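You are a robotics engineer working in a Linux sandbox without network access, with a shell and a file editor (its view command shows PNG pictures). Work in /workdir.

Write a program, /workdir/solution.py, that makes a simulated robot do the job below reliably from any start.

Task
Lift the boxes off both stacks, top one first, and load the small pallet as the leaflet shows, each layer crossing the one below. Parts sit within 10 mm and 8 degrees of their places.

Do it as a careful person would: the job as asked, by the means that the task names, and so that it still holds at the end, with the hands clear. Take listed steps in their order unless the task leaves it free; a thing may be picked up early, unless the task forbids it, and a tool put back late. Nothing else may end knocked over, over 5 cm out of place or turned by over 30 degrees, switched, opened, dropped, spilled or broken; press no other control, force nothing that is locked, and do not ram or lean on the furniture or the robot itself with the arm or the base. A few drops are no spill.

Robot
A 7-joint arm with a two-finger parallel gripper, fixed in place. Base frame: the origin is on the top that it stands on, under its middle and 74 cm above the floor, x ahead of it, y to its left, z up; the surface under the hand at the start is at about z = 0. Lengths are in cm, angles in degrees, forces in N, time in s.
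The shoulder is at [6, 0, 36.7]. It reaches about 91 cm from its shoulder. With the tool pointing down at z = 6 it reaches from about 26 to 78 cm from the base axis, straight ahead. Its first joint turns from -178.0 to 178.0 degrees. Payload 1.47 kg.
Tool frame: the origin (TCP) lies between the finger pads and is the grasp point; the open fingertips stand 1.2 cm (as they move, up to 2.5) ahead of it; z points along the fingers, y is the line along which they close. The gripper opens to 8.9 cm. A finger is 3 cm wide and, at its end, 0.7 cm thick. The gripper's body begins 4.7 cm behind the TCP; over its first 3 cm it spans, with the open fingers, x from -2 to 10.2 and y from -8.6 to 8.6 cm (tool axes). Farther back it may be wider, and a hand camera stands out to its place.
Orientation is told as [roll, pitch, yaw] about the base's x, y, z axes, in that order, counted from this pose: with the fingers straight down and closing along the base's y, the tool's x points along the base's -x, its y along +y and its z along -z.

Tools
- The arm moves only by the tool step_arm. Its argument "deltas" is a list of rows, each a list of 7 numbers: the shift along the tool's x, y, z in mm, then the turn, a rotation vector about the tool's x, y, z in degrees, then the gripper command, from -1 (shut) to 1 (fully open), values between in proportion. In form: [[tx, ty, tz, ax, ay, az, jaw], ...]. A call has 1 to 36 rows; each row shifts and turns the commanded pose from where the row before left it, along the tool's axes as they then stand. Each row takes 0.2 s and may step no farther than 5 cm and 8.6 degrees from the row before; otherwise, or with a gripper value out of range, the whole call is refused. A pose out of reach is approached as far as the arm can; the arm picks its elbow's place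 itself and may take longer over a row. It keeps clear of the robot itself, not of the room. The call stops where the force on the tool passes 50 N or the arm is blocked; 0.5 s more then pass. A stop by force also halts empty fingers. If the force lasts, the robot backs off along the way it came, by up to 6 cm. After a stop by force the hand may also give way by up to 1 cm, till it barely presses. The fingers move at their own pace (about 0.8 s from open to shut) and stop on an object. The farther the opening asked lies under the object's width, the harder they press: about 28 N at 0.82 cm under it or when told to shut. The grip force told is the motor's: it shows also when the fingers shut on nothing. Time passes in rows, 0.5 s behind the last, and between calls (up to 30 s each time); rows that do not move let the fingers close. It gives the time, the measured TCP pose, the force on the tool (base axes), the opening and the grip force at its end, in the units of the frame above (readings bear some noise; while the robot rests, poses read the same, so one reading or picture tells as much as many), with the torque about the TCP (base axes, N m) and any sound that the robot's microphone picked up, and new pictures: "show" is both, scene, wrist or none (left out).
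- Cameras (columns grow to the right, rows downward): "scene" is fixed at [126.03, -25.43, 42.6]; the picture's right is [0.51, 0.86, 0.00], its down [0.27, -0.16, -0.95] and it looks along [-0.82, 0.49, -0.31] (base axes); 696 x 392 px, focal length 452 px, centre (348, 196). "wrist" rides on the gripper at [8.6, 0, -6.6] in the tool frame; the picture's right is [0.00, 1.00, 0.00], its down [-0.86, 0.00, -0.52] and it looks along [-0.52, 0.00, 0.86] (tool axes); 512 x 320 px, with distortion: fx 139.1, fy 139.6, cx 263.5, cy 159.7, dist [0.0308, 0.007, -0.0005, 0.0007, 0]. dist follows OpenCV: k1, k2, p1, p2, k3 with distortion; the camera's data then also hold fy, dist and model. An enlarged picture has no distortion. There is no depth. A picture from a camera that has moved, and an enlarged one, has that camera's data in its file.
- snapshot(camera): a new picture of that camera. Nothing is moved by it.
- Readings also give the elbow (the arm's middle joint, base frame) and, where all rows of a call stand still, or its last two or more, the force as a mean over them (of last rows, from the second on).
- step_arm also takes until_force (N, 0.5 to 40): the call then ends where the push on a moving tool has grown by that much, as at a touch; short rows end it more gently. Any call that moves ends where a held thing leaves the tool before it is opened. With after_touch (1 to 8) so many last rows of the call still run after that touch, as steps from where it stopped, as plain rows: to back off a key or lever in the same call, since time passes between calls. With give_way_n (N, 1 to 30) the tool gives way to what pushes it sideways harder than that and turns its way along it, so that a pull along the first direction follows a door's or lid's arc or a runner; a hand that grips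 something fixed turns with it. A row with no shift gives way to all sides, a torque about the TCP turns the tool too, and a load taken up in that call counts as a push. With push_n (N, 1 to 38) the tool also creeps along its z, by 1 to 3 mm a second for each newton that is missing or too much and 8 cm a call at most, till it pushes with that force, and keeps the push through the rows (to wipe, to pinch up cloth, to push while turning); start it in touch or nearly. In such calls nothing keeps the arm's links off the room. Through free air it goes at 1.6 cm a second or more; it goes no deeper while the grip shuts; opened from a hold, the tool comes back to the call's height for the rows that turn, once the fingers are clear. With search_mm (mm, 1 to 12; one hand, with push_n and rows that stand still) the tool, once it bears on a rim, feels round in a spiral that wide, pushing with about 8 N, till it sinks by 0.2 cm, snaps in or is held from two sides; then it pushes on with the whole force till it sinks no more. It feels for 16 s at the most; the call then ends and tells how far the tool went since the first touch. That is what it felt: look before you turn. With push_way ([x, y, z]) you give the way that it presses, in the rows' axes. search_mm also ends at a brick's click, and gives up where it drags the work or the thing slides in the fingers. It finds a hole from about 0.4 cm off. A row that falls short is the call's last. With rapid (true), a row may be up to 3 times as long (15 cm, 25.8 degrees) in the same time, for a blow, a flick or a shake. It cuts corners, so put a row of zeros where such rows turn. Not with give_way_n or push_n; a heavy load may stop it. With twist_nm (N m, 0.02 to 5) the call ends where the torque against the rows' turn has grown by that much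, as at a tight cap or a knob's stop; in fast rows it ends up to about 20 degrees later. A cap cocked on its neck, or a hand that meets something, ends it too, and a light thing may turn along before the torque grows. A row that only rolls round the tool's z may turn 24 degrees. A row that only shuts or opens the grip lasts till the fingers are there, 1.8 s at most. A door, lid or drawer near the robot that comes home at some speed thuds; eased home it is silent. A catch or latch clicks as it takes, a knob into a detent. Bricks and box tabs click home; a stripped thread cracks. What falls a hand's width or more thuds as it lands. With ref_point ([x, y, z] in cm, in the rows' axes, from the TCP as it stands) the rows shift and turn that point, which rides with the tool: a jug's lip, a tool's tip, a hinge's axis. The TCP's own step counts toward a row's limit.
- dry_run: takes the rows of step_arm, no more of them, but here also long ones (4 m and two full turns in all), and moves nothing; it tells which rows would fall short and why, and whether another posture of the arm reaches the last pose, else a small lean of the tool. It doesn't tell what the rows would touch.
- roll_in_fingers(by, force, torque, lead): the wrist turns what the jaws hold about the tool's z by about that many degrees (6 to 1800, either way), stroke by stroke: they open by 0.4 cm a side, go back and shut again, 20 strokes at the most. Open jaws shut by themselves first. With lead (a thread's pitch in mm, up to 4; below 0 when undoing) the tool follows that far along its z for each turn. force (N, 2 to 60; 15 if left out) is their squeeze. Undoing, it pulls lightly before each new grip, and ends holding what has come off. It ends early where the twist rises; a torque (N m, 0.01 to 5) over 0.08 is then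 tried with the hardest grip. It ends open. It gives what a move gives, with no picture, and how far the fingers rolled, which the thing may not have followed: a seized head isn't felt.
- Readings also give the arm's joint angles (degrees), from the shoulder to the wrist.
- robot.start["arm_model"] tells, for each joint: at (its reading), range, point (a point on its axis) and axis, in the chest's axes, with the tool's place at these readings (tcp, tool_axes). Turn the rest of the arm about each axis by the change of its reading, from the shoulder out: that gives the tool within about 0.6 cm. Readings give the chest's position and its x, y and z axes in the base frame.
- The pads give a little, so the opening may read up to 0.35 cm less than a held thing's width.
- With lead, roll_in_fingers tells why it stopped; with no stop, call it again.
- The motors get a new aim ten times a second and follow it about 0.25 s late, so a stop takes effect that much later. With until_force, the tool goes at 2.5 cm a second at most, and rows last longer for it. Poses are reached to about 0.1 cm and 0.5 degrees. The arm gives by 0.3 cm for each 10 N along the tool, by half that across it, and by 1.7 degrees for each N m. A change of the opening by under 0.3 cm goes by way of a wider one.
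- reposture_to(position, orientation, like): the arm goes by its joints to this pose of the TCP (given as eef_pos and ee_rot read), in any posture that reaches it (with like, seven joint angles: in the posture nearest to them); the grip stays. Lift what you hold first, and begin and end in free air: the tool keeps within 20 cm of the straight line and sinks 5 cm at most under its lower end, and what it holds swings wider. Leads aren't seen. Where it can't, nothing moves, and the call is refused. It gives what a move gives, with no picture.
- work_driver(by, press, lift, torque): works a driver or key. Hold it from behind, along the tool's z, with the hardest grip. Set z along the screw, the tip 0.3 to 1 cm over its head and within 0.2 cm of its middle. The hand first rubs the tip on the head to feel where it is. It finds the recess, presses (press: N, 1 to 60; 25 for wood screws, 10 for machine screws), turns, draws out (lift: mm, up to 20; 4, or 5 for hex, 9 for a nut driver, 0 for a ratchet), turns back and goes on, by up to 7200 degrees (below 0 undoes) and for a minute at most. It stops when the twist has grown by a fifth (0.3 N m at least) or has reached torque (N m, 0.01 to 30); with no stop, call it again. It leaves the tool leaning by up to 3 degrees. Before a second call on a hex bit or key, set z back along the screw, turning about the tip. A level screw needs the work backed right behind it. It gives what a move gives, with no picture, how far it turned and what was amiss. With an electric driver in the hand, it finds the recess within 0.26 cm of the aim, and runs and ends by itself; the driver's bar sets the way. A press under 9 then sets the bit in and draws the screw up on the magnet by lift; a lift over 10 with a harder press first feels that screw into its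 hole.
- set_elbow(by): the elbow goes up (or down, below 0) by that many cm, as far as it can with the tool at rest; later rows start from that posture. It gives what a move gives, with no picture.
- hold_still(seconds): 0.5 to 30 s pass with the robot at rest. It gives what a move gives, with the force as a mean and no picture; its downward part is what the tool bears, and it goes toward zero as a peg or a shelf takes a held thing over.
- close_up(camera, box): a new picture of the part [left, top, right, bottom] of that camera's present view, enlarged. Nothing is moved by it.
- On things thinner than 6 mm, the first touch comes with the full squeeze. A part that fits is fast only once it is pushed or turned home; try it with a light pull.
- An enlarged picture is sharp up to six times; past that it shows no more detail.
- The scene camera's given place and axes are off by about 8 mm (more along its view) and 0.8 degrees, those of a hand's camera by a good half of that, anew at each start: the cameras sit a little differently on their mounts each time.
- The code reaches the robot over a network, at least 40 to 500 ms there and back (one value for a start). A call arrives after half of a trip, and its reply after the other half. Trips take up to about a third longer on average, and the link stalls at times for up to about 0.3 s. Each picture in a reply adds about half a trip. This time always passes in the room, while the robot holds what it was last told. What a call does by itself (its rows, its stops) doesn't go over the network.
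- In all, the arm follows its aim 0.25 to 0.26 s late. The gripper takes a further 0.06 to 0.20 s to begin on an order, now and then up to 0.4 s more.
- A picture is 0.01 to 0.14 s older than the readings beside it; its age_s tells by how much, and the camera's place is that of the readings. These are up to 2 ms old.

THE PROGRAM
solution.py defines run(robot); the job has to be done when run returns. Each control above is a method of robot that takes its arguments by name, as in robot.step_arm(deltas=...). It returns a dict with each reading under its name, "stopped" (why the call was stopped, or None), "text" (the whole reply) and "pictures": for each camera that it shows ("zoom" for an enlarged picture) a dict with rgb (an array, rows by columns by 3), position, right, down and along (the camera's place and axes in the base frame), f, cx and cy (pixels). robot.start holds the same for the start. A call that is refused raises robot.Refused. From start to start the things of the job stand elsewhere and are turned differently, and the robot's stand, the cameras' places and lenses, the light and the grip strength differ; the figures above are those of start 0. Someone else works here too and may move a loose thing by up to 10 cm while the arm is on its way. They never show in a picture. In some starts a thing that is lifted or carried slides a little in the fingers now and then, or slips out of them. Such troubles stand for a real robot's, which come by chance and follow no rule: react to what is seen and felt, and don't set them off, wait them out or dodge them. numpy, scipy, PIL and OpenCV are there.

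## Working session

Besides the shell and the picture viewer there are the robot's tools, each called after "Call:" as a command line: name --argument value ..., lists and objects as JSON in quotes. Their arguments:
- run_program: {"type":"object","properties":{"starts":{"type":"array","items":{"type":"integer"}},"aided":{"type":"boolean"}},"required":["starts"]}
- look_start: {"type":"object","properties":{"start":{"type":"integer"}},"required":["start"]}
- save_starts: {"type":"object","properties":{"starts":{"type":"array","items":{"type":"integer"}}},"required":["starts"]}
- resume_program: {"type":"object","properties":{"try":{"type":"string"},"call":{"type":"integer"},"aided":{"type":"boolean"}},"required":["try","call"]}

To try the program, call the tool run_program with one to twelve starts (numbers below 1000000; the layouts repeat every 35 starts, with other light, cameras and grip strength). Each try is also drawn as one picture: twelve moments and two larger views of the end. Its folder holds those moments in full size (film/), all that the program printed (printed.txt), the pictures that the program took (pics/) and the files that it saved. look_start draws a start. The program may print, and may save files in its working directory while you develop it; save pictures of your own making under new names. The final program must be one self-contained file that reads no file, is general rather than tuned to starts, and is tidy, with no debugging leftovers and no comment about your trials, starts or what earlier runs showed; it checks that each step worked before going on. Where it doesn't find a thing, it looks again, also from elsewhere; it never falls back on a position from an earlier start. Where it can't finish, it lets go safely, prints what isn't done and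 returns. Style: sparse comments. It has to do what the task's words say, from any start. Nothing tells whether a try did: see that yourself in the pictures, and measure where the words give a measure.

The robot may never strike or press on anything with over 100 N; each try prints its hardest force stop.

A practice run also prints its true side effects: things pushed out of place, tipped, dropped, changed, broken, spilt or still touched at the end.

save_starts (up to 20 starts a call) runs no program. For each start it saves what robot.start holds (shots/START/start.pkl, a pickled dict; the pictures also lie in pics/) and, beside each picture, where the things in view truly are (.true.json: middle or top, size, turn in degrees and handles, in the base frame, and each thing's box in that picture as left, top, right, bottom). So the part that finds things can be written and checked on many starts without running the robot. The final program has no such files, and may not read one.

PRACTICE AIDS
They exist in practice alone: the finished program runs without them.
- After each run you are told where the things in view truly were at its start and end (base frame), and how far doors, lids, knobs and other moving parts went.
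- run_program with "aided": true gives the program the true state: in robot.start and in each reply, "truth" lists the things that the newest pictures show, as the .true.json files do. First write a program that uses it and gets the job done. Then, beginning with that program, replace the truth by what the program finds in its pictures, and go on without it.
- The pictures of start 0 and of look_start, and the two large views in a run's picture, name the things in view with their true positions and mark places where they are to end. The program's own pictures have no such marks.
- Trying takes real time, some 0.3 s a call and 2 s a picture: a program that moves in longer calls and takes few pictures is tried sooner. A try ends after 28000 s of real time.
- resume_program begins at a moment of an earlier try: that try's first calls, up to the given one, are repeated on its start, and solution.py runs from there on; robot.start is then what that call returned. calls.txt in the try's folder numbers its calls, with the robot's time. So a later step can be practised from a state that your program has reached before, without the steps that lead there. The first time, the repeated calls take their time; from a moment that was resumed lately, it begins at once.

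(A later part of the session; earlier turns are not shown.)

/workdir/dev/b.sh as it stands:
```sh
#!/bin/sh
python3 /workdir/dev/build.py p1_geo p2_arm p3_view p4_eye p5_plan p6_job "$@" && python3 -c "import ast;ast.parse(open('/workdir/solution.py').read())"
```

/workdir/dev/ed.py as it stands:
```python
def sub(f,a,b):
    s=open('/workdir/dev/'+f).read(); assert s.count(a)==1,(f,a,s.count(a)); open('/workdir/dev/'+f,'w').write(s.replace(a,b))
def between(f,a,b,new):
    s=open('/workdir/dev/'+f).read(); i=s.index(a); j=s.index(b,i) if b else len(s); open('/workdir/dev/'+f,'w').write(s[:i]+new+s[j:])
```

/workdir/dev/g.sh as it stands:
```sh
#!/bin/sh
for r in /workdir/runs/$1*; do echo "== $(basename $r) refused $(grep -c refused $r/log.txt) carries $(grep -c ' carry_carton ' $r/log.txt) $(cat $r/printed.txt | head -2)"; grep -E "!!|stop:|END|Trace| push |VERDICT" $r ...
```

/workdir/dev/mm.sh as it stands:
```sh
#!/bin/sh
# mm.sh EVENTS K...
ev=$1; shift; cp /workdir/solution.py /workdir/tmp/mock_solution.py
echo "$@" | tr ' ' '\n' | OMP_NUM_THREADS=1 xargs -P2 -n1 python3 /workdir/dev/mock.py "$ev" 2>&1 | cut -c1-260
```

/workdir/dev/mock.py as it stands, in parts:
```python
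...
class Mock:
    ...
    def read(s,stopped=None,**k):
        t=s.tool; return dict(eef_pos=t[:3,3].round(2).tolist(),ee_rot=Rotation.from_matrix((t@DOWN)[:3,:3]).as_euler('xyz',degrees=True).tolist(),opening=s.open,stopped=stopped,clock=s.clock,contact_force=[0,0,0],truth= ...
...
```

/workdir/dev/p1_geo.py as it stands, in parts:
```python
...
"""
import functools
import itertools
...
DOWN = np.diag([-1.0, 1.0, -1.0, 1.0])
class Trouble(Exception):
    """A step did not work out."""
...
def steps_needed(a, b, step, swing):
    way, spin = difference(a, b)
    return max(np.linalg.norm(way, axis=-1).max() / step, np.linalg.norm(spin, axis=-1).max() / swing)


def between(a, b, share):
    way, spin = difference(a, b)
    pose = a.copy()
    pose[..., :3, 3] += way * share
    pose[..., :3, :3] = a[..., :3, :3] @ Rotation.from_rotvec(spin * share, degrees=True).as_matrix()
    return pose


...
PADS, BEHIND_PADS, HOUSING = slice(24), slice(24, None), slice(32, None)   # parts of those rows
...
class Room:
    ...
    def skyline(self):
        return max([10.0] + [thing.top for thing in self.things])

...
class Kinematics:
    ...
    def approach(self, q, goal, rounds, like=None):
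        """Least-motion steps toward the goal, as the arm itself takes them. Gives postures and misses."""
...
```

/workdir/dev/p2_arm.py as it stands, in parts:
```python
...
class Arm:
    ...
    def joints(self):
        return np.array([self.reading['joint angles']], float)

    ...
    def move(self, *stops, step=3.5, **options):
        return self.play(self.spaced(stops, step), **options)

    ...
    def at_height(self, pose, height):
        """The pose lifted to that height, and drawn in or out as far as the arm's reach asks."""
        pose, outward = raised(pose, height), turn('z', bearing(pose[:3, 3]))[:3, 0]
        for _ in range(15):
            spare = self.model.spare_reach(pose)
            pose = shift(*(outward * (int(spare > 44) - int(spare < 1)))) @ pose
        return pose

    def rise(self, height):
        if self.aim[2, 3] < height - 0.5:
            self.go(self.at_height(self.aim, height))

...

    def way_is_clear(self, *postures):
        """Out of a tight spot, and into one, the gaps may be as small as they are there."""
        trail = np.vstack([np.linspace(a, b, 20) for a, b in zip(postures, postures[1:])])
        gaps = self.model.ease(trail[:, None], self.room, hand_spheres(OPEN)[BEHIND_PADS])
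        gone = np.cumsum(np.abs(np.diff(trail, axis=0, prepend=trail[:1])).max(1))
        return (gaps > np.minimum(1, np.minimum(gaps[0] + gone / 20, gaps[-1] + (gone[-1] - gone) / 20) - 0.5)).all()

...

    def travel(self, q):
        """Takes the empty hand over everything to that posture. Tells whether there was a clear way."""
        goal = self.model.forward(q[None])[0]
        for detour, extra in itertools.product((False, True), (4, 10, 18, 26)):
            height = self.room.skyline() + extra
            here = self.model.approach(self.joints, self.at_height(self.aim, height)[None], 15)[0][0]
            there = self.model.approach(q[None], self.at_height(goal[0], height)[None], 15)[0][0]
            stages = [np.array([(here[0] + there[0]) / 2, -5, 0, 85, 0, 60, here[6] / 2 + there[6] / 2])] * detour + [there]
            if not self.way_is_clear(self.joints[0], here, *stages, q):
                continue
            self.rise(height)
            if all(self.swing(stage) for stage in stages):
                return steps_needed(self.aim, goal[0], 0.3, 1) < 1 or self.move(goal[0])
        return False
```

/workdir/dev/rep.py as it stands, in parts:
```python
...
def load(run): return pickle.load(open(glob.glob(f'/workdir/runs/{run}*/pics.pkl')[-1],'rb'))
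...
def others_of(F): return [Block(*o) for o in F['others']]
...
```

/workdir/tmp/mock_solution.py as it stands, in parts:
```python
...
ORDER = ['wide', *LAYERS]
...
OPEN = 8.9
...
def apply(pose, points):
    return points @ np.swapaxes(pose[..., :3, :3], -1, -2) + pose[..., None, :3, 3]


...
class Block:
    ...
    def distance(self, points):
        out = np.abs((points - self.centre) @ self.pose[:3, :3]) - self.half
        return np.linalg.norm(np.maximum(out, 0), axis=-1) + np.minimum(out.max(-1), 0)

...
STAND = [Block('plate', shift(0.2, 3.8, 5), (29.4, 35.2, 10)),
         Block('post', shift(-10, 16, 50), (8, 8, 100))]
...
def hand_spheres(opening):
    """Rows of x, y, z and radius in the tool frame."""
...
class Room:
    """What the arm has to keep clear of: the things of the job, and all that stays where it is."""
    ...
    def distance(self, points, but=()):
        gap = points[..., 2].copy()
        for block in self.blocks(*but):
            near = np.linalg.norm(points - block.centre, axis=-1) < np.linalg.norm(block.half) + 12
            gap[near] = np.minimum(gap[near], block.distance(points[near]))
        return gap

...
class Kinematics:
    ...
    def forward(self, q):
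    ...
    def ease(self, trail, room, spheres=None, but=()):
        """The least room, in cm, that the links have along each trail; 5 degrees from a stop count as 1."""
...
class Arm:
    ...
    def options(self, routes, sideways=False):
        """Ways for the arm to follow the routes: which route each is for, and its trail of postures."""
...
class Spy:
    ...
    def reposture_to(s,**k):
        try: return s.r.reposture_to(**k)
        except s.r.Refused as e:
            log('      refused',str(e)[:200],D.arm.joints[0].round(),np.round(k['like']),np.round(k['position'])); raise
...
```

View /workdir/tmp/s.png

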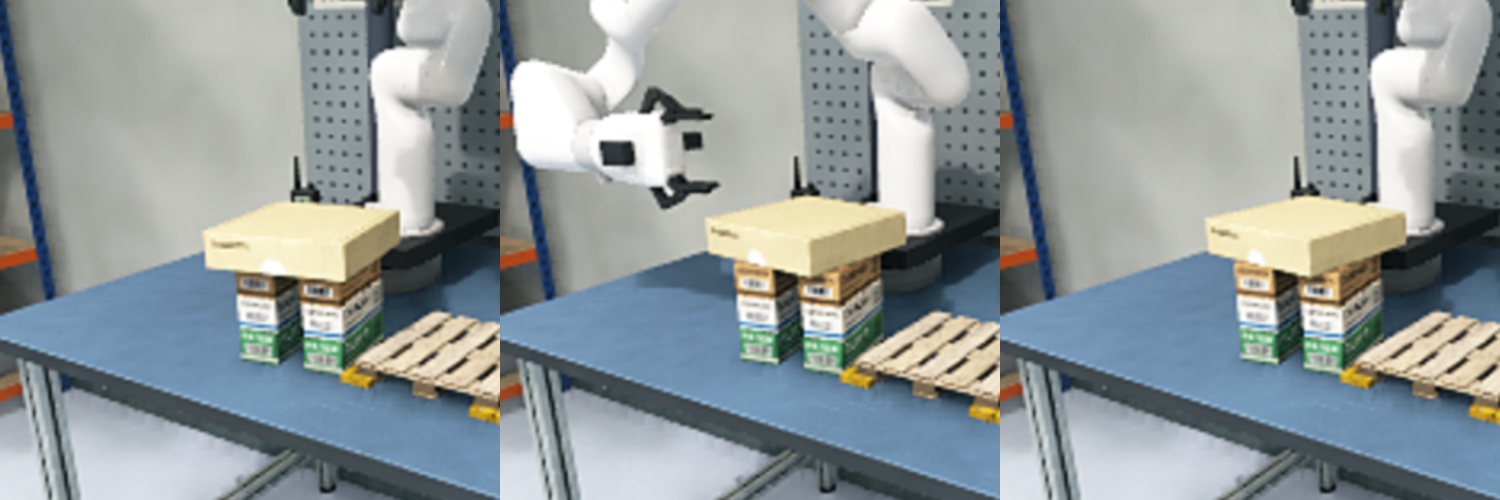

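```bash
cd /workdir; cat > tmp/t2.py <<'E'
exec(open('/workdir/dev/rep.py').read().split("if __name__")[0])
P,FF=pickle.load(open(glob.glob('/workdir/runs/022*158/pics.pkl')[-1],'rb'))
F=[F for F in FF if F['pics']==[13,14]][0]
class R: start=pickle.load(open('/workdir/shots/18/start.pkl','rb'))
room=Room(); room.fixtures=[o for o in others_of(F) if o.kind not in ('pallet',*ORDER)]; box=Block('wide',F['start']); room.things=[o for o in others_of(F) if o.kind in ('pallet',*ORDER)]+[box]
arm=Arm(R,room); K=arm.model
_,tr=arm.options([[P[11][1]]]); q0=tr[0,0]; print(tr[:,0].round())
q1=np.array([-105,46,-33,97,53,135,105.])
T=np.linspace(q0,q1,21); tool=K.forward(T)[0]; h=hand_spheres(OPEN)
for q,t in zip(T,tool): print(t[:3,3].round(), (box.distance(apply(t,h[:,:3]))-h[:,3]).min().round(1), K.ease(q[None,None],room).round(1))
E
python3 tmp/t2.py
```

```text
[[-39.  28.  -0.  80.  -0.  57.  -0.]
 [-16.  31. -31.  80.  19.  59. -11.]
 [-62.  32.  31.  80. -19.  59.  10.]]
[ 58. -42.  35.] 35.1 [13.8]
[ 54. -45.  32.] 29.7 [13.5]
[ 49. -46.  30.] 24.5 [13.1]
[ 44. -47.  28.] 19.7 [12.7]
[ 40. -48.  26.] 15.2 [12.2]
[ 36. -48.  25.] 11.2 [11.8]
[ 32. -48.  23.] 7.7 [11.4]
[ 28. -47.  22.] 5.0 [10.9]
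[ 24. -47.  22.] 3.5 [10.4]
[ 21. -46.  21.] 2.0 [10.]
[ 18. -45.  21.] 1.9 [9.5]
[ 16. -43.  21.] 2.4 [9.]
[ 13. -42.  21.] 1.1 [8.6]
[ 11. -41.  22.] 1.1 [8.1]
[  9. -40.  22.] -0.8 [7.7]
[  7. -40.  23.] -1.6 [7.3]
[  5. -39.  24.] -0.9 [6.9]
[  3. -38.  25.] -0.1 [6.5]
[  1. -37.  26.] 1.3 [5.9]
[ -1. -37.  27.] 3.2 [5.4]
[ -3. -36.  28.] 5.1 [4.9]
```

```bash
cd /workdir/dev; python3 - <<'E'
from ed import *
between('p2_arm.py','    def way_is_clear','    def travel','''    def way_is_clear(self, spheres, *postures):
        """Out of a tight spot, and into one, the gaps may be as small as they are there."""
        trail = np.vstack([np.linspace(a, b, 25) for a, b in zip(postures, postures[1:])])
        gaps = self.model.ease(trail[:, None], self.room, spheres)
        gone = np.cumsum(np.abs(np.diff(trail, axis=0, prepend=trail[:1])).max(1))
        allowed = np.minimum(gaps[0] + gone / 20, gaps[-1] + (gone[-1] - gone) / 20) - 0.5
        return (gaps > np.minimum(1, allowed)).all()

    def swing(self, q, depth=2):
        """Goes by the joints to that posture, in stages if the way is bowed. Tells whether the arm got there."""
        poses = self.model.forward(np.linspace(self.joints[0], q, 9))[0]
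        goal, way = poses[-1], poses[:, :3, 3]
        bow = way - np.linspace(way[0], way[-1], 9)
        if depth == 0 or (bow[:, 2].min() > -4 and np.linalg.norm(bow, axis=1).max() < 18):
            angles = Rotation.from_matrix((goal @ DOWN)[:3, :3]).as_euler('xyz', degrees=True)
            with contextlib.suppress(self.robot.Refused):
                self.reading = self.robot.reposture_to(position=way[-1].tolist(), orientation=angles.tolist(),
                                                       like=q.tolist())
                self.aim = self.pose if self.reading['stopped'] else goal
                if self.reading['stopped']:
                    raise Trouble(f"a change of posture ended short ({self.reading['stopped']})")
                return True
        return depth > 0 and self.swing((self.joints[0] + q) / 2, depth - 1) and self.swing(q, depth - 1)

''')
between('p2_arm.py','    def travel',None,'''    def travel(self, q):
        """Takes the empty hand over everything to that posture. Tells whether there was a clear way."""
        goal, hand = self.model.forward(q[None])[0][0], hand_spheres(OPEN)
        for detour, extra in itertools.product((False, True), (4, 10, 18, 26)):
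            height = self.room.skyline() + extra
            here = self.model.approach(self.joints, self.at_height(self.aim, height)[None], 15)[0][0]
            there = self.model.approach(q[None], self.at_height(goal, height)[None], 15)[0][0]
            aloft = (here + there) / 2 * (1, 0, 0, 0, 0, 0, 1) + (0, -5, 0, 85, 0, 60, 0)
            stages = [aloft, there] if detour else [there]
            if (self.way_is_clear(hand[BEHIND_PADS], self.joints[0], here, *stages, q)
                    and self.way_is_clear(hand + (0, 0, 0, 2.5), here, *stages)):
                self.rise(height)
                if all(self.swing(stage) for stage in stages):
                    return steps_needed(self.aim, goal, 0.3, 1) < 1 or self.move(goal)
        return False
''')
sub('p1_geo.py','import functools','import contextlib\nimport functools')
E
./b.sh x_dev; time ./mm.sh "{}" 34 18 1 2
```

```text
18 64s worst 0.45 troubles 0 push 1 []
34 68s worst 0.21 troubles 0 push 0 []
1 65s worst 0.44 troubles 0 push 0 []
2 65s worst 0.35 troubles 0 push 0 []
real	2m13.529s
user	4m18.905s
sys	0m2.292s
```

Call:
run_program --starts '[150,142,147,148,154,157,158,159]' --aided true

```text
start 150: the program ran to its end; ended at 469 s after 302 calls; force stops 0; side effects: none; picture: runs/023_start150/film.png
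truly, at the start (base frame, cm): wide flat box middle [25.9, -16.9, 16.9], turned 14.0 degrees; brown gearbox box middle [21.3, -17.9, 12.0], turned 104.0 degrees; brown gearbox box middle [30.4, -15.8, 12.0], turned 103.0 degrees; brown gearbox box middle [50.6, 19.4, 12.0], turned 157.0 degrees; brown gearbox box middle [65.3, 25.9, 12.0], turned 147.0 degrees; white coupling box middle [21.2, -17.8, 7.2], turned 104.0 degrees; white coupling box middle [30.4, -15.6, 7.2], turned 104.0 degrees; white coupling box middle [50.3, 19.3, 7.2], turned 157.0 degrees; white coupling box middle [65.5, 25.9, 7.2], turned 146.0 degrees; green filter box middle [21.2, -18.0, 2.4], turned 103.0 degrees; green filter box middle [30.6, -15.9, 2.4], turned 102.0 degrees; green filter box middle [50.4, 19.4, 2.4], turned 157.0 degrees; green filter box middle [65.7, 25.7, 2.4], turned 148.0 degrees
truly, at the end (base frame, cm): wide flat box middle [42.3, 2.9, 5.6], turned 45.0 degrees; brown gearbox box middle [49.6, 0.1, 10.4], turned 45.0 degrees; brown gearbox box middle [45.1, 9.8, 10.4], turned 135.0 degrees; brown gearbox box middle [40.0, -4.2, 10.4], turned 135.0 degrees; brown gearbox box middle [35.7, 5.4, 10.4], turned -135.0 degrees; white coupling box middle [45.4, -3.9, 15.2], turned -135.0 degrees; white coupling box middle [49.5, 5.4, 15.2], turned 136.0 degrees; white coupling box middle [35.5, 0.3, 15.2], turned 135.0 degrees; white coupling box middle [39.8, 9.6, 15.2], turned -135.0 degrees; green filter box middle [49.5, 0.1, 20.0], turned 45.0 degrees; green filter box middle [45.2, 9.7, 20.0], turned 135.0 degrees; green filter box middle [40.0, -4.2, 20.0], turned 135.0 degrees; green filter box middle [35.6, 5.2, 20.0], turned -135.0 degrees; small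 pallet middle [42.5, 2.7, 1.6], turned 45.0 degrees

start 142: the program ran to its end; ended at 500 s after 300 calls; force stops 0; side effects: none; picture: runs/023_start142/film.png
truly, at the start (base frame, cm): wide flat box middle [74.8, -15.8, 16.9], turned 178.0 degrees; brown gearbox box middle [79.5, -16.1, 12.0], turned -93.0 degrees; brown gearbox box middle [70.1, -15.6, 12.0], turned -94.0 degrees; brown gearbox box middle [32.0, -17.9, 12.0], turned 83.0 degrees; brown gearbox box middle [28.9, 0.4, 12.0], turned -7.0 degrees; white coupling box middle [79.5, -16.3, 7.2], turned -93.0 degrees; white coupling box middle [70.1, -15.8, 7.2], turned -93.0 degrees; white coupling box middle [31.9, -17.6, 7.2], turned 83.0 degrees; white coupling box middle [28.7, 0.3, 7.2], turned -7.0 degrees; green filter box middle [79.5, -16.1, 2.4], turned -94.0 degrees; green filter box middle [70.0, -15.4, 2.4], turned -95.0 degrees; green filter box middle [31.9, -17.6, 2.4], turned 83.0 degrees; green filter box middle [28.5, 0.4, 2.4], turned -6.0 degrees
truly, at the end (base frame, cm): wide flat box middle [48.1, -11.7, 5.6], turned -180.0 degrees; brown gearbox box middle [54.9, -8.7, 10.4], turned -90.0 degrees; brown gearbox box middle [51.1, -18.7, 10.4], turned -179.0 degrees; brown gearbox box middle [41.4, -14.9, 10.4], turned 90.0 degrees; brown gearbox box middle [45.0, -5.2, 10.4], turned 0.0 degrees; white coupling box middle [41.3, -8.8, 15.2], turned -90.0 degrees; white coupling box middle [45.0, -18.7, 15.2], turned 180.0 degrees; white coupling box middle [54.9, -14.7, 15.2], turned 90.0 degrees; white coupling box middle [50.6, -5.2, 15.2], turned 180.0 degrees; green filter box middle [54.9, -8.7, 20.0], turned -90.0 degrees; green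 filter box middle [51.2, -18.6, 20.0], turned -180.0 degrees; green filter box middle [41.4, -15.2, 20.0], turned 90.0 degrees; green filter box middle [45.0, -5.3, 20.0], turned 180.0 degrees; small pallet middle [48.0, -11.9, 1.6], turned 180.0 degrees

start 147: the program ran to its end; ended at 644 s after 369 calls; force stops 0; side effects: none; picture: runs/023_start147/film.png
truly, at the start (base frame, cm): wide flat box middle [23.0, -16.5, 16.9], turned 39.0 degrees; brown gearbox box middle [19.3, -19.4, 12.0], turned 129.0 degrees; brown gearbox box middle [26.7, -13.6, 12.0], turned 127.0 degrees; brown gearbox box middle [40.4, 28.3, 12.0], turned 60.0 degrees; brown gearbox box middle [55.6, 35.6, 12.0], turned -62.0 degrees; white coupling box middle [19.2, -19.3, 7.2], turned 129.0 degrees; white coupling box middle [26.6, -13.4, 7.2], turned 128.0 degrees; white coupling box middle [40.4, 28.6, 7.2], turned 60.0 degrees; white coupling box middle [55.4, 35.7, 7.2], turned -63.0 degrees; green filter box middle [19.3, -19.4, 2.4], turned 128.0 degrees; green filter box middle [26.9, -13.6, 2.4], turned 127.0 degrees; green filter box middle [40.5, 28.6, 2.4], turned 60.0 degrees; green filter box middle [55.4, 35.9, 2.4], turned -61.0 degrees
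truly, at the end (base frame, cm): wide flat box middle [31.7, 6.2, 5.6], turned 135.0 degrees; brown gearbox box middle [24.9, 8.8, 10.4], turned -135.0 degrees; brown gearbox box middle [38.8, 3.6, 10.4], turned -135.0 degrees; brown gearbox box middle [34.6, 13.0, 10.4], turned -45.0 degrees; brown gearbox box middle [29.1, -0.6, 10.4], turned -45.0 degrees; white coupling box middle [24.8, 3.7, 15.2], turned 135.0 degrees; white coupling box middle [29.5, 13.4, 15.2], turned -135.0 degrees; white coupling box middle [38.9, 8.8, 15.2], turned -45.0 degrees; white coupling box middle [34.6, -0.8, 15.2], turned -135.0 degrees; green filter box middle [24.7, 8.6, 20.0], turned -135.0 degrees; green filter box middle [29.4, -1.0, 20.0], turned 135.0 degrees; green filter box middle [39.0, 3.7, 20.0], turned 45.0 degrees; green filter box middle [34.3, 13.3, 20.0], turned -45.0 degrees; small pallet middle [31.9, 6.3, 1.6], turned 45.0 degrees

start 148: the program ran to its end; ended at 518 s after 330 calls; force stops 0; side effects: none; picture: runs/023_start148/film.png
truly, at the start (base frame, cm): wide flat box middle [25.7, -10.4, 16.9], turned 59.0 degrees; brown gearbox box middle [23.2, -14.3, 12.0], turned 149.0 degrees; brown gearbox box middle [28.1, -6.4, 12.0], turned 148.0 degrees; brown gearbox box middle [61.4, 11.9, 12.0], turned -46.0 degrees; brown gearbox box middle [57.7, 27.9, 12.0], turned -41.0 degrees; white coupling box middle [23.0, -14.3, 7.2], turned 149.0 degrees; white coupling box middle [28.0, -6.2, 7.2], turned 149.0 degrees; white coupling box middle [61.6, 11.8, 7.2], turned -47.0 degrees; white coupling box middle [57.5, 28.0, 7.2], turned -42.0 degrees; green filter box middle [23.2, -14.4, 2.4], turned 148.0 degrees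; green filter box middle [28.3, -6.3, 2.4], turned 147.0 degrees; green filter box middle [61.6, 11.7, 2.4], turned -46.0 degrees; green filter box middle [57.4, 28.2, 2.4], turned -40.0 degrees
truly, at the end (base frame, cm): wide flat box middle [42.5, 9.8, 5.6], turned 44.0 degrees; brown gearbox box middle [35.2, 12.4, 10.4], turned -134.0 degrees; brown gearbox box middle [49.5, 7.7, 10.4], turned -135.0 degrees; brown gearbox box middle [39.9, 3.2, 10.4], turned -45.0 degrees; brown gearbox box middle [45.1, 17.0, 10.4], turned -45.0 degrees; white coupling box middle [44.8, 2.9, 15.2], turned -135.0 degrees; white coupling box middle [39.5, 16.8, 15.2], turned -135.0 degrees; white coupling box middle [49.5, 12.6, 15.2], turned -45.0 degrees; green filter box middle [35.7, 12.9, 20.0], turned -135.0 degrees; green filter box middle [49.3, 7.5, 20.0], turned -135.0 degrees; green filter box middle [40.0, 3.0, 20.0], turned -45.0 degrees; green filter box middle [45.1, 17.0, 20.0], turned -45.0 degrees; small pallet middle [42.5, 9.8, 1.6], turned 45.0 degrees

start 154: the program ran to its end; ended at 518 s after 316 calls; force stops 0; side effects: none; picture: runs/023_start154/film.png
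truly, at the start (base frame, cm): wide flat box middle [24.0, -16.4, 16.9], turned 10.0 degrees; brown gearbox box middle [19.4, -17.1, 12.0], turned 100.0 degrees; brown gearbox box middle [28.6, -15.6, 12.0], turned 99.0 degrees; brown gearbox box middle [54.9, 20.3, 12.0], turned 102.0 degrees; brown gearbox box middle [67.7, 11.0, 12.0], turned 117.0 degrees; white coupling box middle [19.3, -17.0, 7.2], turned 100.0 degrees; white coupling box middle [28.6, -15.4, 7.2], turned 100.0 degrees; white coupling box middle [54.7, 20.6, 7.2], turned 102.0 degrees; white coupling box middle [67.8, 10.9, 7.2], turned 116.0 degrees; green filter box middle [19.3, -17.2, 2.4], turned 99.0 degrees; green filter box middle [28.8, -15.7, 2.4], turned 98.0 degrees; green filter box middle [54.8, 20.6, 2.4], turned 103.0 degrees; green filter box middle [67.9, 10.7, 2.4], turned 118.0 degrees; small pallet middle [42.4, 2.8, 1.6], turned 45.0 degrees
truly, at the end (base frame, cm): wide flat box middle [42.4, 2.8, 5.6], turned 44.0 degrees; brown gearbox box middle [40.0, -4.2, 10.4], turned 135.0 degrees; brown gearbox box middle [35.6, 5.6, 10.4], turned -135.0 degrees; brown gearbox box middle [49.3, 0.3, 10.4], turned 45.0 degrees; brown gearbox box middle [45.1, 10.0, 10.4], turned 135.0 degrees; white coupling box middle [35.5, 0.4, 15.2], turned 135.0 degrees; white coupling box middle [39.8, 9.8, 15.2], turned -135.0 degrees; white coupling box middle [45.1, -4.0, 15.2], turned 45.0 degrees; white coupling box middle [49.5, 5.5, 15.2], turned 135.0 degrees; green filter box middle [39.8, -4.0, 20.0], turned 135.0 degrees; green filter box middle [35.5, 5.6, 20.0], turned -135.0 degrees; green filter box middle [49.3, 0.2, 20.0], turned 45.0 degrees; green filter box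 middle [45.1, 9.9, 20.0], turned 135.0 degrees; small pallet middle [42.5, 2.7, 1.6], turned 45.0 degrees

start 157: the program ran to its end; ended at 552 s after 351 calls; force stops 0; side effects: none; picture: runs/023_start157/film.png
truly, at the start (base frame, cm): wide flat box middle [29.3, 17.8, 16.9], turned -27.0 degrees; brown gearbox box middle [25.2, 20.1, 12.0], turned 62.0 degrees; brown gearbox box middle [33.5, 15.6, 12.0], turned 61.0 degrees; brown gearbox box middle [86.0, -3.6, 12.0], turned 151.0 degrees; brown gearbox box middle [73.9, 15.2, 12.0], turned -126.0 degrees; white coupling box middle [25.2, 20.3, 7.2], turned 62.0 degrees; white coupling box middle [33.6, 15.8, 7.2], turned 62.0 degrees; white coupling box middle [85.7, -3.5, 7.2], turned 151.0 degrees; white coupling box middle [73.9, 15.4, 7.2], turned -127.0 degrees; green filter box middle [25.2, 20.1, 2.4], turned 61.0 degrees; green filter box middle [33.5, 15.4, 2.4], turned 61.0 degrees; green filter box middle [85.7, -3.5, 2.4], turned 151.0 degrees; green filter box middle [74.1, 15.6, 2.4], turned -125.0 degrees
truly, at the end (base frame, cm): wide flat box middle [52.1, 12.4, 5.6], turned 0.0 degrees; brown gearbox box middle [49.1, 18.8, 10.4], turned 1.0 degrees; brown gearbox box middle [55.1, 5.3, 10.4], turned 0.0 degrees; brown gearbox box middle [45.2, 9.1, 10.4], turned 90.0 degrees; brown gearbox box middle [58.6, 15.1, 10.4], turned -90.0 degrees; white coupling box middle [49.1, 5.3, 15.2], turned 0.0 degrees; white coupling box middle [55.0, 18.8, 15.2], turned 0.0 degrees; white coupling box middle [45.2, 15.0, 15.2], turned 90.0 degrees; white coupling box middle [58.7, 9.0, 15.2], turned -90.0 degrees; green filter box middle [48.9, 18.8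, 20.0], turned 0.0 degrees; green filter box middle [54.9, 5.3, 20.0], turned 0.0 degrees; green filter box middle [45.2, 9.0, 20.0], turned 90.0 degrees; green filter box middle [58.7, 15.2, 20.0], turned -90.0 degrees; small pallet middle [52.0, 12.1, 1.6], turned 0.0 degrees

start 158: the program ran to its end; ended at 656 s after 452 calls; force stops 0; side effects: none; picture: runs/023_start158/film.png
truly, at the start (base frame, cm): wide flat box middle [11.3, -32.8, 16.9], turned 12.0 degrees; brown gearbox box middle [6.7, -33.7, 12.0], turned 102.0 degrees; brown gearbox box middle [15.9, -31.9, 12.0], turned 101.0 degrees; brown gearbox box middle [48.2, -32.1, 12.0], turned -81.0 degrees; brown gearbox box middle [66.5, -42.0, 12.0], turned -118.0 degrees; white coupling box middle [6.6, -33.6, 7.2], turned 102.0 degrees; white coupling box middle [15.9, -31.7, 7.2], turned 102.0 degrees; white coupling box middle [48.3, -32.4, 7.2], turned -81.0 degrees; white coupling box middle [66.5, -41.8, 7.2], turned -119.0 degrees; green filter box middle [6.6, -33.7, 2.4], turned 101.0 degrees; green filter box middle [16.1, -32.0, 2.4], turned 100.0 degrees; green filter box middle [48.3, -32.4, 2.4], turned -81.0 degrees; green filter box middle [66.7, -41.7, 2.4], turned -117.0 degrees; small pallet middle [32.0, -28.0, 1.6], turned 0.0 degrees
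truly, at the end (base frame, cm): wide flat box middle [31.9, -27.7, 5.6], turned 90.0 degrees; brown gearbox box middle [38.8, -25.2, 10.4], turned 90.0 degrees; brown gearbox box middle [28.9, -21.5, 10.4], turned 180.0 degrees; brown gearbox box middle [25.1, -31.1, 10.4], turned -90.0 degrees; brown gearbox box middle [35.1, -34.8, 10.4], turned 180.0 degrees; white coupling box middle [34.8, -21.4, 15.2], turned -180.0 degrees; white coupling box middle [25.2, -24.9, 15.2], turned 90.0 degrees; white coupling box middle [28.9, -34.8, 15.2], turned 0.0 degrees; white coupling box middle [38.7, -31.0, 15.2], turned -90.0 degrees; green filter box middle [25.2, -31.0, 20.0], turned 90.0 degrees; green filter box middle [35.0, -34.6, 20.0], turned -180.0 degrees; green filter box middle [28.8, -21.3, 20.0], turned 0.0 degrees; green filter box middle [38.6, -24.8, 20.0], turned -90.0 degrees; small pallet middle [32.0, -28.1, 1.6], turned 0.0 degrees

start 159: the program ran to its end; ended at 533 s after 322 calls; force stops 0; side effects: none; picture: runs/023_start159/film.png
truly, at the start (base frame, cm): wide flat box middle [25.7, 14.0, 16.9], turned -32.0 degrees; brown gearbox box middle [21.8, 16.6, 12.0], turned 58.0 degrees; brown gearbox box middle [29.6, 11.5, 12.0], turned 56.0 degrees; brown gearbox box middle [72.0, 20.9, 12.0], turned -177.0 degrees; brown gearbox box middle [77.2, 6.5, 12.0], turned 46.0 degrees; white coupling box middle [21.8, 16.8, 7.2], turned 58.0 degrees; white coupling box middle [29.8, 11.7, 7.2], turned 58.0 degrees; white coupling box middle [71.8, 20.8, 7.2], turned -178.0 degrees; white coupling box middle [77.2, 6.3, 7.2], turned 45.0 degrees; green filter box middle [21.7, 16.6, 2.4], turned 57.0 degrees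; green filter box middle [29.7, 11.3, 2.4], turned 56.0 degrees; green filter box middle [71.7, 20.9, 2.4], turned -177.0 degrees; green filter box middle [77.0, 6.2, 2.4], turned 47.0 degrees; two-way radio middle [-7.5, 53.0, 9.3], turned 20.0 degrees
truly, at the end (base frame, cm): wide flat box middle [52.0, 11.9, 5.6], turned -90.0 degrees; brown gearbox box middle [55.0, 5.1, 10.4], turned -180.0 degrees; brown gearbox box middle [45.2, 9.0, 10.4], turned -90.0 degrees; brown gearbox box middle [49.0, 18.7, 10.4], turned -180.0 degrees; brown gearbox box middle [58.7, 15.0, 10.4], turned 90.0 degrees; white coupling box middle [58.9, 8.9, 15.2], turned 90.0 degrees; white coupling box middle [49.1, 5.2, 15.2], turned 0.0 degrees; white coupling box middle [54.9, 18.7, 15.2], turned 180.0 degrees; white coupling box middle [45.3, 15.1, 15.2], turned 90.0 degrees; green filter box middle [54.9, 5.1, 20.0], turned 179.0 degrees; green filter box middle [45.3, 8.8, 20.0], turned -90.0 degrees; green filter box middle [48.7, 18.7, 20.0], turned -180.0 degrees; green filter box middle [58.8, 14.9, 20.0], turned 90.0 degrees; small pallet middle [52.0, 11.8, 1.6], turned 0.0 degrees
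```

```bash
cd /workdir/dev; sh g.sh 023 230 14
```

```text
== 023_start142 refused 0 carries 12 
410 !! TROUBLE the carton did not get to its place | raise Trouble('the carton did not get to its place') [41.31, -22.11, 28.97] o 8.01 F [-0.3, 0.0, 0.0] 
499 VERDICT pallet [ 0.11 -0.07] w 0.22/0 | b 0.25/1 0.39/0 0.11/0 0.08/0 | w 0.19/0 0.30/0 0.33/0 0.19/0 | g 0.29/0 0.39/0 0.08/0 0.38/0
499 END cpu 38 pics 80 []
== 023_start147 refused 0 carries 14 
118 push 
367       stop: stopped in row 8: the force on the tool changed by as much as was aske [37.27, 1.55, 21.34] goal [37.31  1.59 17.55] F [-0.2, 0.9, -2.6] o 5.59 
374       stop: stopped in row 7: the force on the tool changed by as much as was aske [37.58, 0.59, 21.36] goal [37.69  0.61 17.55] F [-0.3, 0.5, -2.2] o 5.59 
395 !! TROUBLE the carton did not get to its place | raise Trouble('the carton did not get to its place') [22.37, -23.86, 16.38] o 7.94 F [0.1, -0.9, 0.3] 
644 VERDICT pallet [-0.08 -0.09] w 0.22/0 | b 0.27/0 0.24/0 0.17/0 0.10/0 | w 0.41/0 0.35/0 0.36/0 0.27/0 | g 0.55/0 0.56/0 0.35/0 0.33/0
644 END cpu 55 pics 91 []
== 023_start148 refused 0 carries 14 
517 VERDICT pallet [-0.07  0.33] w 0.00/1 | b 0.55/1 0.15/0 0.57/0 0.45/0 | w 0.46/0 0.35/0 0.35/0 0.31/0 | g 0.49/0 0.13/0 0.32/0 0.45/0
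517 END cpu 39 pics 86 []
== 023_start150 refused 0 carries 12 
469 VERDICT pallet [0.04 0.06] w 0.28/0 | b 0.10/0 0.19/0 0.35/0 0.35/0 | w 0.17/0 0.33/0 0.32/0 0.26/1 | g 0.19/0 0.19/0 0.25/0 0.26/0
469 END cpu 39 pics 76 []
== 023_start154 refused 0 carries 13 
438       stop: stopped in row 12: the held thing left the tool; the commanded pose is [68.71, 9.25, 30.32] goal [68.75  9.15 30.76] F [0.6, -0.7, 0.7] o 0.0 
438 !! TROUBLE a move ended short (stopped in row 12: the held thing left the tool; the commanded pose is now the measured one) | arm.go(arm.at_height(take, take[2, 3] + height - box.centre[ [68.71, 9.25, 30.32] o 0.0 F [0.6, -0.7
517 VERDICT pallet [-0.03  0.27] w 0.14/1 | b 0.32/0 0.19/0 0.22/0 0.55/0 | w 0.36/0 0.40/0 0.06/0 0.31/0 | g 0.38/0 0.10/0 0.13/0 0.45/0
517 END cpu 39 pics 81 []
== 023_start157 refused 0 carries 15 
264       stop: stopped in row 10: the held thing left the tool; the commanded pose is [84.58, -2.89, 25.75] goal [84.66 -2.89 25.67] F [-0.1, 0.6, -0.2] o 0.01 
264 !! TROUBLE a move ended short (stopped in row 10: the held thing left the tool; the commanded pose is now the measured one) | arm.go(arm.at_height(take, take[2, 3] + height - box.centre[ [84.58, -2.89, 25.75] o 0.01 F [-0.1, 0
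503       stop: stopped in row 12: the held thing left the tool; the commanded pose is [33.44, 36.9, 30.14] goal [33.55 36.97 30.76] F [0.1, 1.4, 0.4] o 0.0 
503 !! TROUBLE a move ended short (stopped in row 12: the held thing left the tool; the commanded pose is now the measured one) | arm.go(arm.at_height(take, take[2, 3] + height - box.centre[ [33.44, 36.9, 30.14] o 0.0 F [0.1, 1.4,
551 VERDICT pallet [-0.07 -0.05] w 0.32/0 | b 0.08/1 0.19/0 0.25/0 0.08/0 | w 0.11/0 0.18/0 0.18/0 0.19/0 | g 0.19/0 0.25/0 0.18/0 0.19/0
551 END cpu 40 pics 88 []
== 023_start158 refused 60 carries 17 
322       stop: stopped in row 5: the force on the tool changed by as much as was aske [15.01, -33.11, 11.39] goal [ 15.64 -32.08   8.44] F [0.4, -0.7, -0.5] o 8.83 
322 !! TROUBLE a move ended short (stopped in row 5: the force on the tool changed by as much as was asked; the commanded pose now lies on the row's line, as far along as the tool got) | arm.go(take, step=1.2, until_force=8) [15.0
656 VERDICT pallet [-0.08  0.02] w 0.41/0 | b 0.18/0 0.29/0 0.19/0 0.18/0 | w 0.15/0 0.33/0 0.19/0 0.08/0 | g 0.33/0 0.18/0 0.15/0 0.38/0
656 END cpu 46 pics 85 []
== 023_start159 refused 0 carries 13 
343       stop: stopped in row 7: the force on the tool changed by as much as was aske [76.84, 5.33, 5.52] goal [76.62  5.64  3.69] F [0.0, 0.0, 0.8] o 7.97 
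343 !! TROUBLE a move ended short (stopped in row 7: the force on the tool changed by as much as was asked; the commanded pose now lies on the row's line, as far along as the tool got) | arm.go(take, step=1.2, until_force=8) [76.8
533 VERDICT pallet [-0.01  0.13] w 0.10/0 | b 0.29/0 0.22/0 0.11/0 0.29/0 | w 0.28/0 0.38/0 0.04/0 0.28/0 | g 0.47/0 0.11/0 0.08/1 0.25/0
533 END cpu 65 pics 89 []
```

```bash
cd /workdir/runs; f(){ echo "== $1"; awk -v a=$2 -v b=$3 '$1>=a && $1<=b' 023_start$1/log.txt | grep -v "scan<" | cut -c1-185; }; f 142 385 425; f 147 345 400; f 159 330 360
```

```text
== 142
387     confirm<carry_carton green pic [62] sup 0.76 moved [0.43 0.19 0.  ] [ 0.  0. -0.] | err 0.17 [-0.02  0.17  0.  ] yaw 0.0 tilt 0/0
387     confirm<carry_carton green pic [62] sup 0.46 moved [ 1.74 -0.02  0.  ] [0. 0. 1.] | err 4.09 [-0.51 -4.06  0.  ] yaw 0.6 tilt 0/0
387     confirm<carry_carton green pic [62] sup 0.66 moved [ 1.33 -0.    0.  ] [ 0.  0. -0.] | err 1.51 [-0.22 -1.49  0.  ] yaw 0.0 tilt 0/0
387     confirm<carry_carton green pic [62] sup 0.54 moved [-1.37  0.    0.  ] [ 0.  0. -0.] | err 1.79 [0.17 1.79 0.  ] yaw -0.1 tilt 0/0
387     confirm<carry_carton green pic [62] sup 0.41 moved [-1.24 -0.02  0.  ] [ 0.  0. -1.] | err 4.92 [0.57 4.89 0.  ] yaw -0.6 tilt 0/0
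397     face<feel_carton green pic [63] sup 0.46 moved [-0.37  0.    0.98] [-0.  0. -0.] | err 0.33 [-0.06 -0.26  0.21] yaw -0.0 tilt 0/0
397     face<feel_carton green pic [63] sup 0.22 moved [-0.37 -0.    0.96] [-0. -2. -0.] | err 1.23 [-0.06 -0.25 -1.2 ] yaw -0.0 tilt 2/0
397     face<feel_carton green pic [63] sup 0.46 moved [-0.36 -0.    0.17] [-0.  0. -0.] | err 0.32 [-0.05 -0.24  0.21] yaw -0.0 tilt 0/0
397     face<feel_carton green pic [63] sup 0.46 moved [ 1.64 -0.    0.18] [ 0.  0. -0.] | err 0.33 [-0.05 -0.25  0.21] yaw -0.0 tilt 0/0
397     face<feel_carton green pic [63] sup 0.45 moved [-2.36  0.    0.17] [-0.  0.  0.] | err 0.33 [-0.05 -0.25  0.21] yaw -0.0 tilt 0/0
397     face<feel_carton green pic [63] sup 0.36 moved [ 2.73 -0.    0.06] [ 0. -3. -0.] | err 1.66 [-0.23 -1.64  0.09] yaw -0.0 tilt 3/0
397     face<feel_carton green pic [63] sup 0.22 moved [ 1.12 -0.    0.18] [0. 0. 0.] | err 5.73 [0.68 5.69 0.21] yaw -0.0 tilt 0/0
400     face<feel_carton green pic [64] sup 0.47 moved [-0.31 -0.    1.02] [-0. -0.  0.] | err 0.31 [-0.03 -0.22  0.22] yaw -0.2 tilt 0/0
400     face<feel_carton green pic [64] sup 0.23 moved [-0.3  -0.    0.79] [-0. -1. -0.] | err 1.43 [-0.03 -0.21 -1.42] yaw -0.1 tilt 1/0
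400     face<feel_carton green pic [64] sup 0.47 moved [-0.31 -0.    0.22] [-0. -0.  0.] | err 0.31 [-0.02 -0.22  0.21] yaw -0.2 tilt 0/0
410     confirm<carry_carton green pic [65] sup 0.58 moved [-0.08 -0.1   0.  ] [ 0.  0. -0.] | err 0.16 [0.06 0.1  0.1 ] yaw -0.1 tilt 0/0
410     confirm<carry_carton green pic [65] sup 0.32 moved [ 0.32 -0.09  0.  ] [0. 0. 1.] | err 5.59 [ 0.14 -5.58  0.1 ] yaw 1.3 tilt 0/0
410     confirm<carry_carton green pic [65] sup 0.51 moved [ 1.81 -0.    0.  ] [ 0.  0. -0.] | err 1.10 [ 0.06 -1.09  0.1 ] yaw -0.1 tilt 0/0
410     confirm<carry_carton green pic [65] sup 0.36 moved [-1.06 -0.    0.  ] [ 0.  0. -0.] | err 2.04 [0.07 2.04 0.1 ] yaw -0.2 tilt 0/0
410     confirm<carry_carton green pic [65] sup 0.26 moved [-1.5  0.   0. ] [0. 0. 0.] | err 4.60 [0.07 4.6  0.1 ] yaw 0.0 tilt 0/0
410 !! TROUBLE the carton did not get to its place | raise Trouble('the carton did not get to its place') [41.31, -22.11, 28.97] o 8.01 F [-0.3, 0.0, 0.0] 
410 let_go 
415 recover 
418     confirm<check green pic [66, 67] sup 0.97 moved [-0.17 -0.17  0.  ] [0. 0. 0.] | err 0.16 [0.12 0.01 0.1 ] yaw 0.2 tilt 0/0
418 inspect 
423     confirm<inspect green pic [68, 69] sup 0.98 moved [ 0.09 -0.01  0.  ] [ 0.  0. -0.] | err 0.17 [ 0.13 -0.04  0.1 ] yaw -0.5 tilt 0/0
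== 147
347 carry_carton white [ 19.32 -19.54   7.2 ] o0 R0 p-15 -> [34.47 -0.7 ] q [-25 -21 -30 153 -12  61   7]
348     confirm<carry_carton white pic [50] sup 0.93 moved [-0.15  0.21  0.  ] [ 0.  0. -0.] | err 0.49 [ 0.05 -0.49  0.  ] yaw -0.4 tilt 0/0
358     face<feel_carton white pic [51] sup 0.74 moved [ 0.76 -0.    0.59] [ 0. -1.  0.] | err 0.40 [-0.22  0.28 -0.18] yaw -0.4 tilt 1/0
358     face<feel_carton white pic [51] sup 0.44 moved [ 0.69 -0.    0.57] [-0.  3.  0.] | err 1.62 [-0.17  0.23 -1.59] yaw -0.4 tilt 3/0
358     face<feel_carton white pic [51] sup 0.77 moved [ 0.74  0.   -0.19] [ 0. -2. -0.] | err 0.37 [-0.2   0.26 -0.15] yaw -0.4 tilt 2/0
358     face<feel_carton white pic [51] sup 0.70 moved [ 1.76  0.   -0.55] [ 0. -8. -0.] | err 0.83 [ 0.41 -0.5  -0.52] yaw -0.4 tilt 8/0
358     face<feel_carton white pic [51] sup 0.70 moved [-1.23  0.   -0.22] [ 0. -1. -0.] | err 0.41 [-0.22  0.29 -0.19] yaw -0.4 tilt 1/0
358     face<feel_carton white pic [51] sup 0.64 moved [ 2.19 -0.   -0.43] [ 0.  4. -0.] | err 2.75 [ 1.7  -2.12 -0.4 ] yaw -0.4 tilt 4/0
358     face<feel_carton white pic [51] sup 0.79 moved [-2.02 -0.   -0.31] [-0.  0.  0.] | err 2.09 [-1.29  1.62 -0.28] yaw -0.4 tilt 0/0
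363     face<feel_carton white pic [52] sup 0.59 moved [0.76 0.   0.89] [-0.  0.  0.] | err 2.82 [-2.03 -1.96 -0.16] yaw 0.1 tilt 1/0
363     face<feel_carton white pic [52] sup 0.40 moved [ 0.44  0.   -0.73] [-0. -5.  0.] | err 4.05 [-1.79 -1.73 -3.19] yaw 0.1 tilt 5/0
363     face<feel_carton white pic [52] sup 0.61 moved [ 0.38 -0.   -0.06] [-0. -2.  0.] | err 2.46 [-1.75 -1.69 -0.32] yaw 0.1 tilt 2/0
367       stop: stopped in row 8: the force on the tool changed by as much as was aske [37.27, 1.55, 21.34] goal [37.31  1.59 17.55] F [-0.2, 0.9, -2.6] o 5.59 
369     face<feel_carton white pic [53] sup 0.59 moved [0.27 0.   0.79] [-0.  1. -0.] | err 3.07 [-2.15 -2.19 -0.15] yaw 0.1 tilt 0/0
369     face<feel_carton white pic [53] sup 0.52 moved [ 1.63 -0.   -1.92] [ -0. -11.   0.] | err 6.15 [-3.11 -3.17 -4.25] yaw 0.0 tilt 12/0
369     face<feel_carton white pic [53] sup 0.55 moved [ 0.13 -0.   -0.  ] [0. 1. 0.] | err 2.94 [-2.05 -2.09 -0.14] yaw 0.1 tilt 0/0
374       stop: stopped in row 7: the force on the tool changed by as much as was aske [37.58, 0.59, 21.36] goal [37.69  0.61 17.55] F [-0.3, 0.5, -2.2] o 5.59 
379     face<feel_carton white pic [54] sup 0.70 moved [-0.92  0.    0.74] [-0.  1. -0.] | err 1.87 [-1.19  1.43 -0.21] yaw 0.2 tilt 1/1
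379     face<feel_carton white pic [54] sup 0.39 moved [-0.79  0.    0.81] [-0.  7. -0.] | err 2.52 [-1.27  1.53 -1.54] yaw 0.2 tilt 7/1
379     face<feel_carton white pic [54] sup 0.70 moved [-0.92 -0.   -0.07] [-0.  1.  0.] | err 1.87 [-1.19  1.43 -0.22] yaw 0.2 tilt 0/1
395 !! TROUBLE the carton did not get to its place | raise Trouble('the carton did not get to its place') [22.37, -23.86, 16.38] o 7.94 F [0.1, -0.9, 0.3] 
395 let_go 
399 recover 
== 159
333     confirm<inspect white pic [56, 57] sup 1.00 moved [-0.03  0.01  0.  ] [ 0.  0. -0.] | err 0.16 [-0.05 -0.12  0.1 ] yaw 0.0 tilt 0/0
333     confirm<inspect white pic [56, 57] sup 1.00 moved [0.05 0.05 0.  ] [0. 0. 0.] | err 0.14 [-0.03 -0.09  0.1 ] yaw 0.2 tilt 0/0
333     confirm<inspect white pic [56, 57] sup 1.00 moved [0.07 0.11 0.  ] [0. 0. 0.] | err 0.13 [-0.08 -0.04  0.1 ] yaw -0.3 tilt 0/0
333     confirm<inspect white pic [56, 57] sup 1.00 moved [0.01 0.02 0.  ] [0. 0. 0.] | err 0.12 [-0.01 -0.06  0.1 ] yaw 0.2 tilt 0/0
333 load_layer 
336 carry_carton green [77.18  6.37  2.4 ] o0 R0 p-15 -> [58.74 14.98] q [ -4  43   7  77   7  50 -49]
338     confirm<carry_carton green pic [58] sup 0.95 moved [-0.36 -0.1   0.  ] [0. 0. 1.] | err 0.16 [ 0.   -0.16  0.  ] yaw -0.2 tilt 0/0
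343       stop: stopped in row 7: the force on the tool changed by as much as was aske [76.84, 5.33, 5.52] goal [76.62  5.64  3.69] F [0.0, 0.0, 0.8] o 7.97 
343 !! TROUBLE a move ended short (stopped in row 7: the force on the tool changed by as much as was asked; the commanded pose now lies on the row's line, as far along as the tool got) 
343 let_go 
347 recover 
352     confirm<check green pic [59, 60] sup 0.10 moved [ 0.91 -1.23  0.  ] [ 0.  0. -6.] | err 6.76 [-5.68  3.67  0.  ] yaw -12.9 tilt 0/0
352     confirm<check green pic [59, 60] sup 0.16 moved [ 1.13 -2.29  0.  ] [ 0.  0. 13.] | err 7.95 [-7.85 -1.26  0.  ] yaw -0.2 tilt 0/0
352     confirm<check green pic [59, 60] sup 0.23 moved [ 1.07 -1.62  0.  ] [ 0.  0. 13.] | err 6.19 [-6.07  1.18  0.  ] yaw -0.3 tilt 0/0
352     confirm<check green pic [59, 60] sup 0.27 moved [-1.52 -0.85  0.  ] [ 0.  0. 13.] | err 5.66 [-4.01  4.    0.  ] yaw -0.2 tilt 0/0
352     confirm<check green pic [59, 60] sup 0.20 moved [-1.13 -0.07  0.  ] [ 0.  0. 13.] | err 7.09 [-1.96  6.82  0.  ] yaw 0.1 tilt 0/0
```

```bash
cd /workdir/runs; f(){ echo "== $1"; awk -v a=$2 -v b=$3 '$1>=a && $1<=b' 023_start$1/log.txt | grep -v "scan<" | cut -c1-185; }; f 158 60 90; f 158 310 345; grep refused 023_start158/log.txt | sed 's/.*moved//' | awk -F'[][]' '{print $4,$6}' | sort | uniq -c
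```

```text
== 158
60     confirm<check brown pic [10, 11] sup 0.98 moved [-0.15  0.26  0.  ] [ 0.  0. -0.] | err 0.10 [-0.09 -0.03  0.  ] yaw 0.1 tilt 0/0
60 load_wide 
60 carry_wide 
69    wide plan depth 1.6 tilt 24 skew 0 heading 90 [-108.   45.  -30.   97.   52.  134.  -74.]
== 158
314     confirm<carry_carton white pic [43] sup 0.94 moved [0.07 0.03 0.  ] [0. 0. 0.] | err 0.07 [-0.05 -0.04 -0.  ] yaw 0.1 tilt 0/0
317 carry_carton white [ 15.81 -31.98   7.2 ] o0 R-14 p-15 -> [ 25.17 -25.04] q [-63   1 -21 134  14  62 -15]
318     confirm<carry_carton white pic [44] sup 0.90 moved [0.45 0.01 0.  ] [0. 0. 1.] | err 0.25 [-0.19  0.16  0.  ] yaw -0.1 tilt 0/0
322       stop: stopped in row 5: the force on the tool changed by as much as was aske [15.01, -33.11, 11.39] goal [ 15.64 -32.08   8.44] F [0.4, -0.7, -0.5] o 8.83 
322 !! TROUBLE a move ended short (stopped in row 5: the force on the tool changed by as much as was asked; the commanded pose now lies on the row's line, as far along as the tool got) 
322 let_go 
326 recover 
330     confirm<check white pic [45, 46] sup 1.00 moved [-0.22 -0.04  0.  ] [ 0.  0. -0.] | err 0.11 [-0.11 -0.04  0.  ] yaw -0.2 tilt 0/0
330 inspect 
339       refused it found no way there; nothing moved [-41.  -5.  -3.  85.  -0.  60.  -1.] [-77. -47.  15. 147.  15.  65. -13.] [ 24. -26.  40.]
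341       refused it found no way there; nothing moved [-57. -26.   5. 116.   6.  62.  -7.] [-77. -47.  15. 147.  15.  65. -13.] [ 24. -26.  40.]
344       refused it found no way there; nothing moved [-69. -37.  11. 132.  12.  64. -11.] [-77. -47.  15. 147.  15.  65. -13.] [ 24. -26.  40.]
345       refused it found no way there; nothing moved [-75.  -5.   2.  85.   0.  60. -12.] [-77. -47.  15. 147.  15.  65. -13.] [ 24. -26.  40.]
     18 -76. -47.  17. 154.  17.  57. -14.  24. -26.  35.
      3 -77. -47.  15. 146.  15.  66. -14.  24. -26.  40.
     18 -77. -47.  15. 147.  15.  65. -13.  24. -26.  40.
      3 -77. -47.  16. 148.  15.  64. -14.  24. -26.  39.
      3 -78. -45.  13. 131.  12.  78. -12.  24. -26.  48.
      9 -78. -46.  14. 139.  13.  72. -13.  24. -26.  45.
      6 -78. -47.  14. 140.  14.  71. -13.  24. -26.  44.
```

```bash
cd /workdir; cat > tmp/t2.py <<'E'
exec(open('/workdir/dev/rep.py').read().split("if __name__")[0])
class R: start=pickle.load(open('/workdir/shots/18/start.pkl','rb'))
room=Room(); arm=Arm(R,room); K=arm.model
Q=np.array([[-76,-47,17,154,17,57,-14],[-78,-45,13,131,12,78,-12],[-73,-36,14,137,14,58,-13],[-74,-36,12,137,11,58,-13.],[-69,-37,11,132,12,64,-11]])
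t,p,a=K.forward(Q)
for q,pp in zip(Q,p): print(q,pp[3],STAND[1].distance(pp[3]),K.ease(q[None,None],room))
E
python3 tmp/t2.py; cd dev; cat rep2.py | head -20; python3 rep2.py 147:50,51 142:63,65
```

```text
[-76. -47.  17. 154.  17.  57. -14.] [ 3.13 17.84 60.36] 9.132204872632855 [2.13]
[-78. -45.  13. 131.  12.  78. -12.] [ 3.6  16.97 61.04] 9.59806497295775 [2.6]
[-73. -36.  14. 137.  14.  58. -13.] [ 3.38 12.9  63.4 ] 9.382933085945401 [2.38]
[-74. -36.  12. 137.  11.  58. -13.] [ 3.45 12.86 63.43] 9.445897823186858 [2.45]
[-69. -37.  11. 132.  12.  64. -11.] [ 2.09 12.98 63.21] 8.08953127554359 [1.09]
exec(open('/workdir/dev/rep.py').read().split("if __name__")[0])
ims=[]
for a in sys.argv[1:]:
    run,ns=a.split(':'); P,FF=load(run if '_' in run else '0*_start'+run) if 0 else pickle.load(open(sorted(glob.glob(f'/workdir/runs/*{run}/pics.pkl'))[-1],'rb'))
    for n in map(int,ns.split(',')):
        Fs=[F for F in FF if n in F['pics']]
        if not Fs:
            ims.append(cv2.resize(np.ascontiguousarray(P[n][0]['rgb'][...,::-1]),None,fx=1.25,fy=1.25)); continue
        F=Fs[0]; v=views_of(P,F)[F['pics'].index(n)]; es=0
        if F['who'].startswith('face'):
            b=apply(inv(F['start']),v.pose[None,:3,3])[0,0]; es=np.sign(b)*(abs(b)>F['size'][0]/2+1.5)
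        ims.append(draw(v,[Block(F['kind'],F['end'],F['size'],es)],edges=0.3,text='%s %d %.2f'%(run,n,F['sup']),truth=[Block(F['kind'],F['start'],F['size'],es)]))
sheet(ims,'/workdir/tmp/s.png',3)
```

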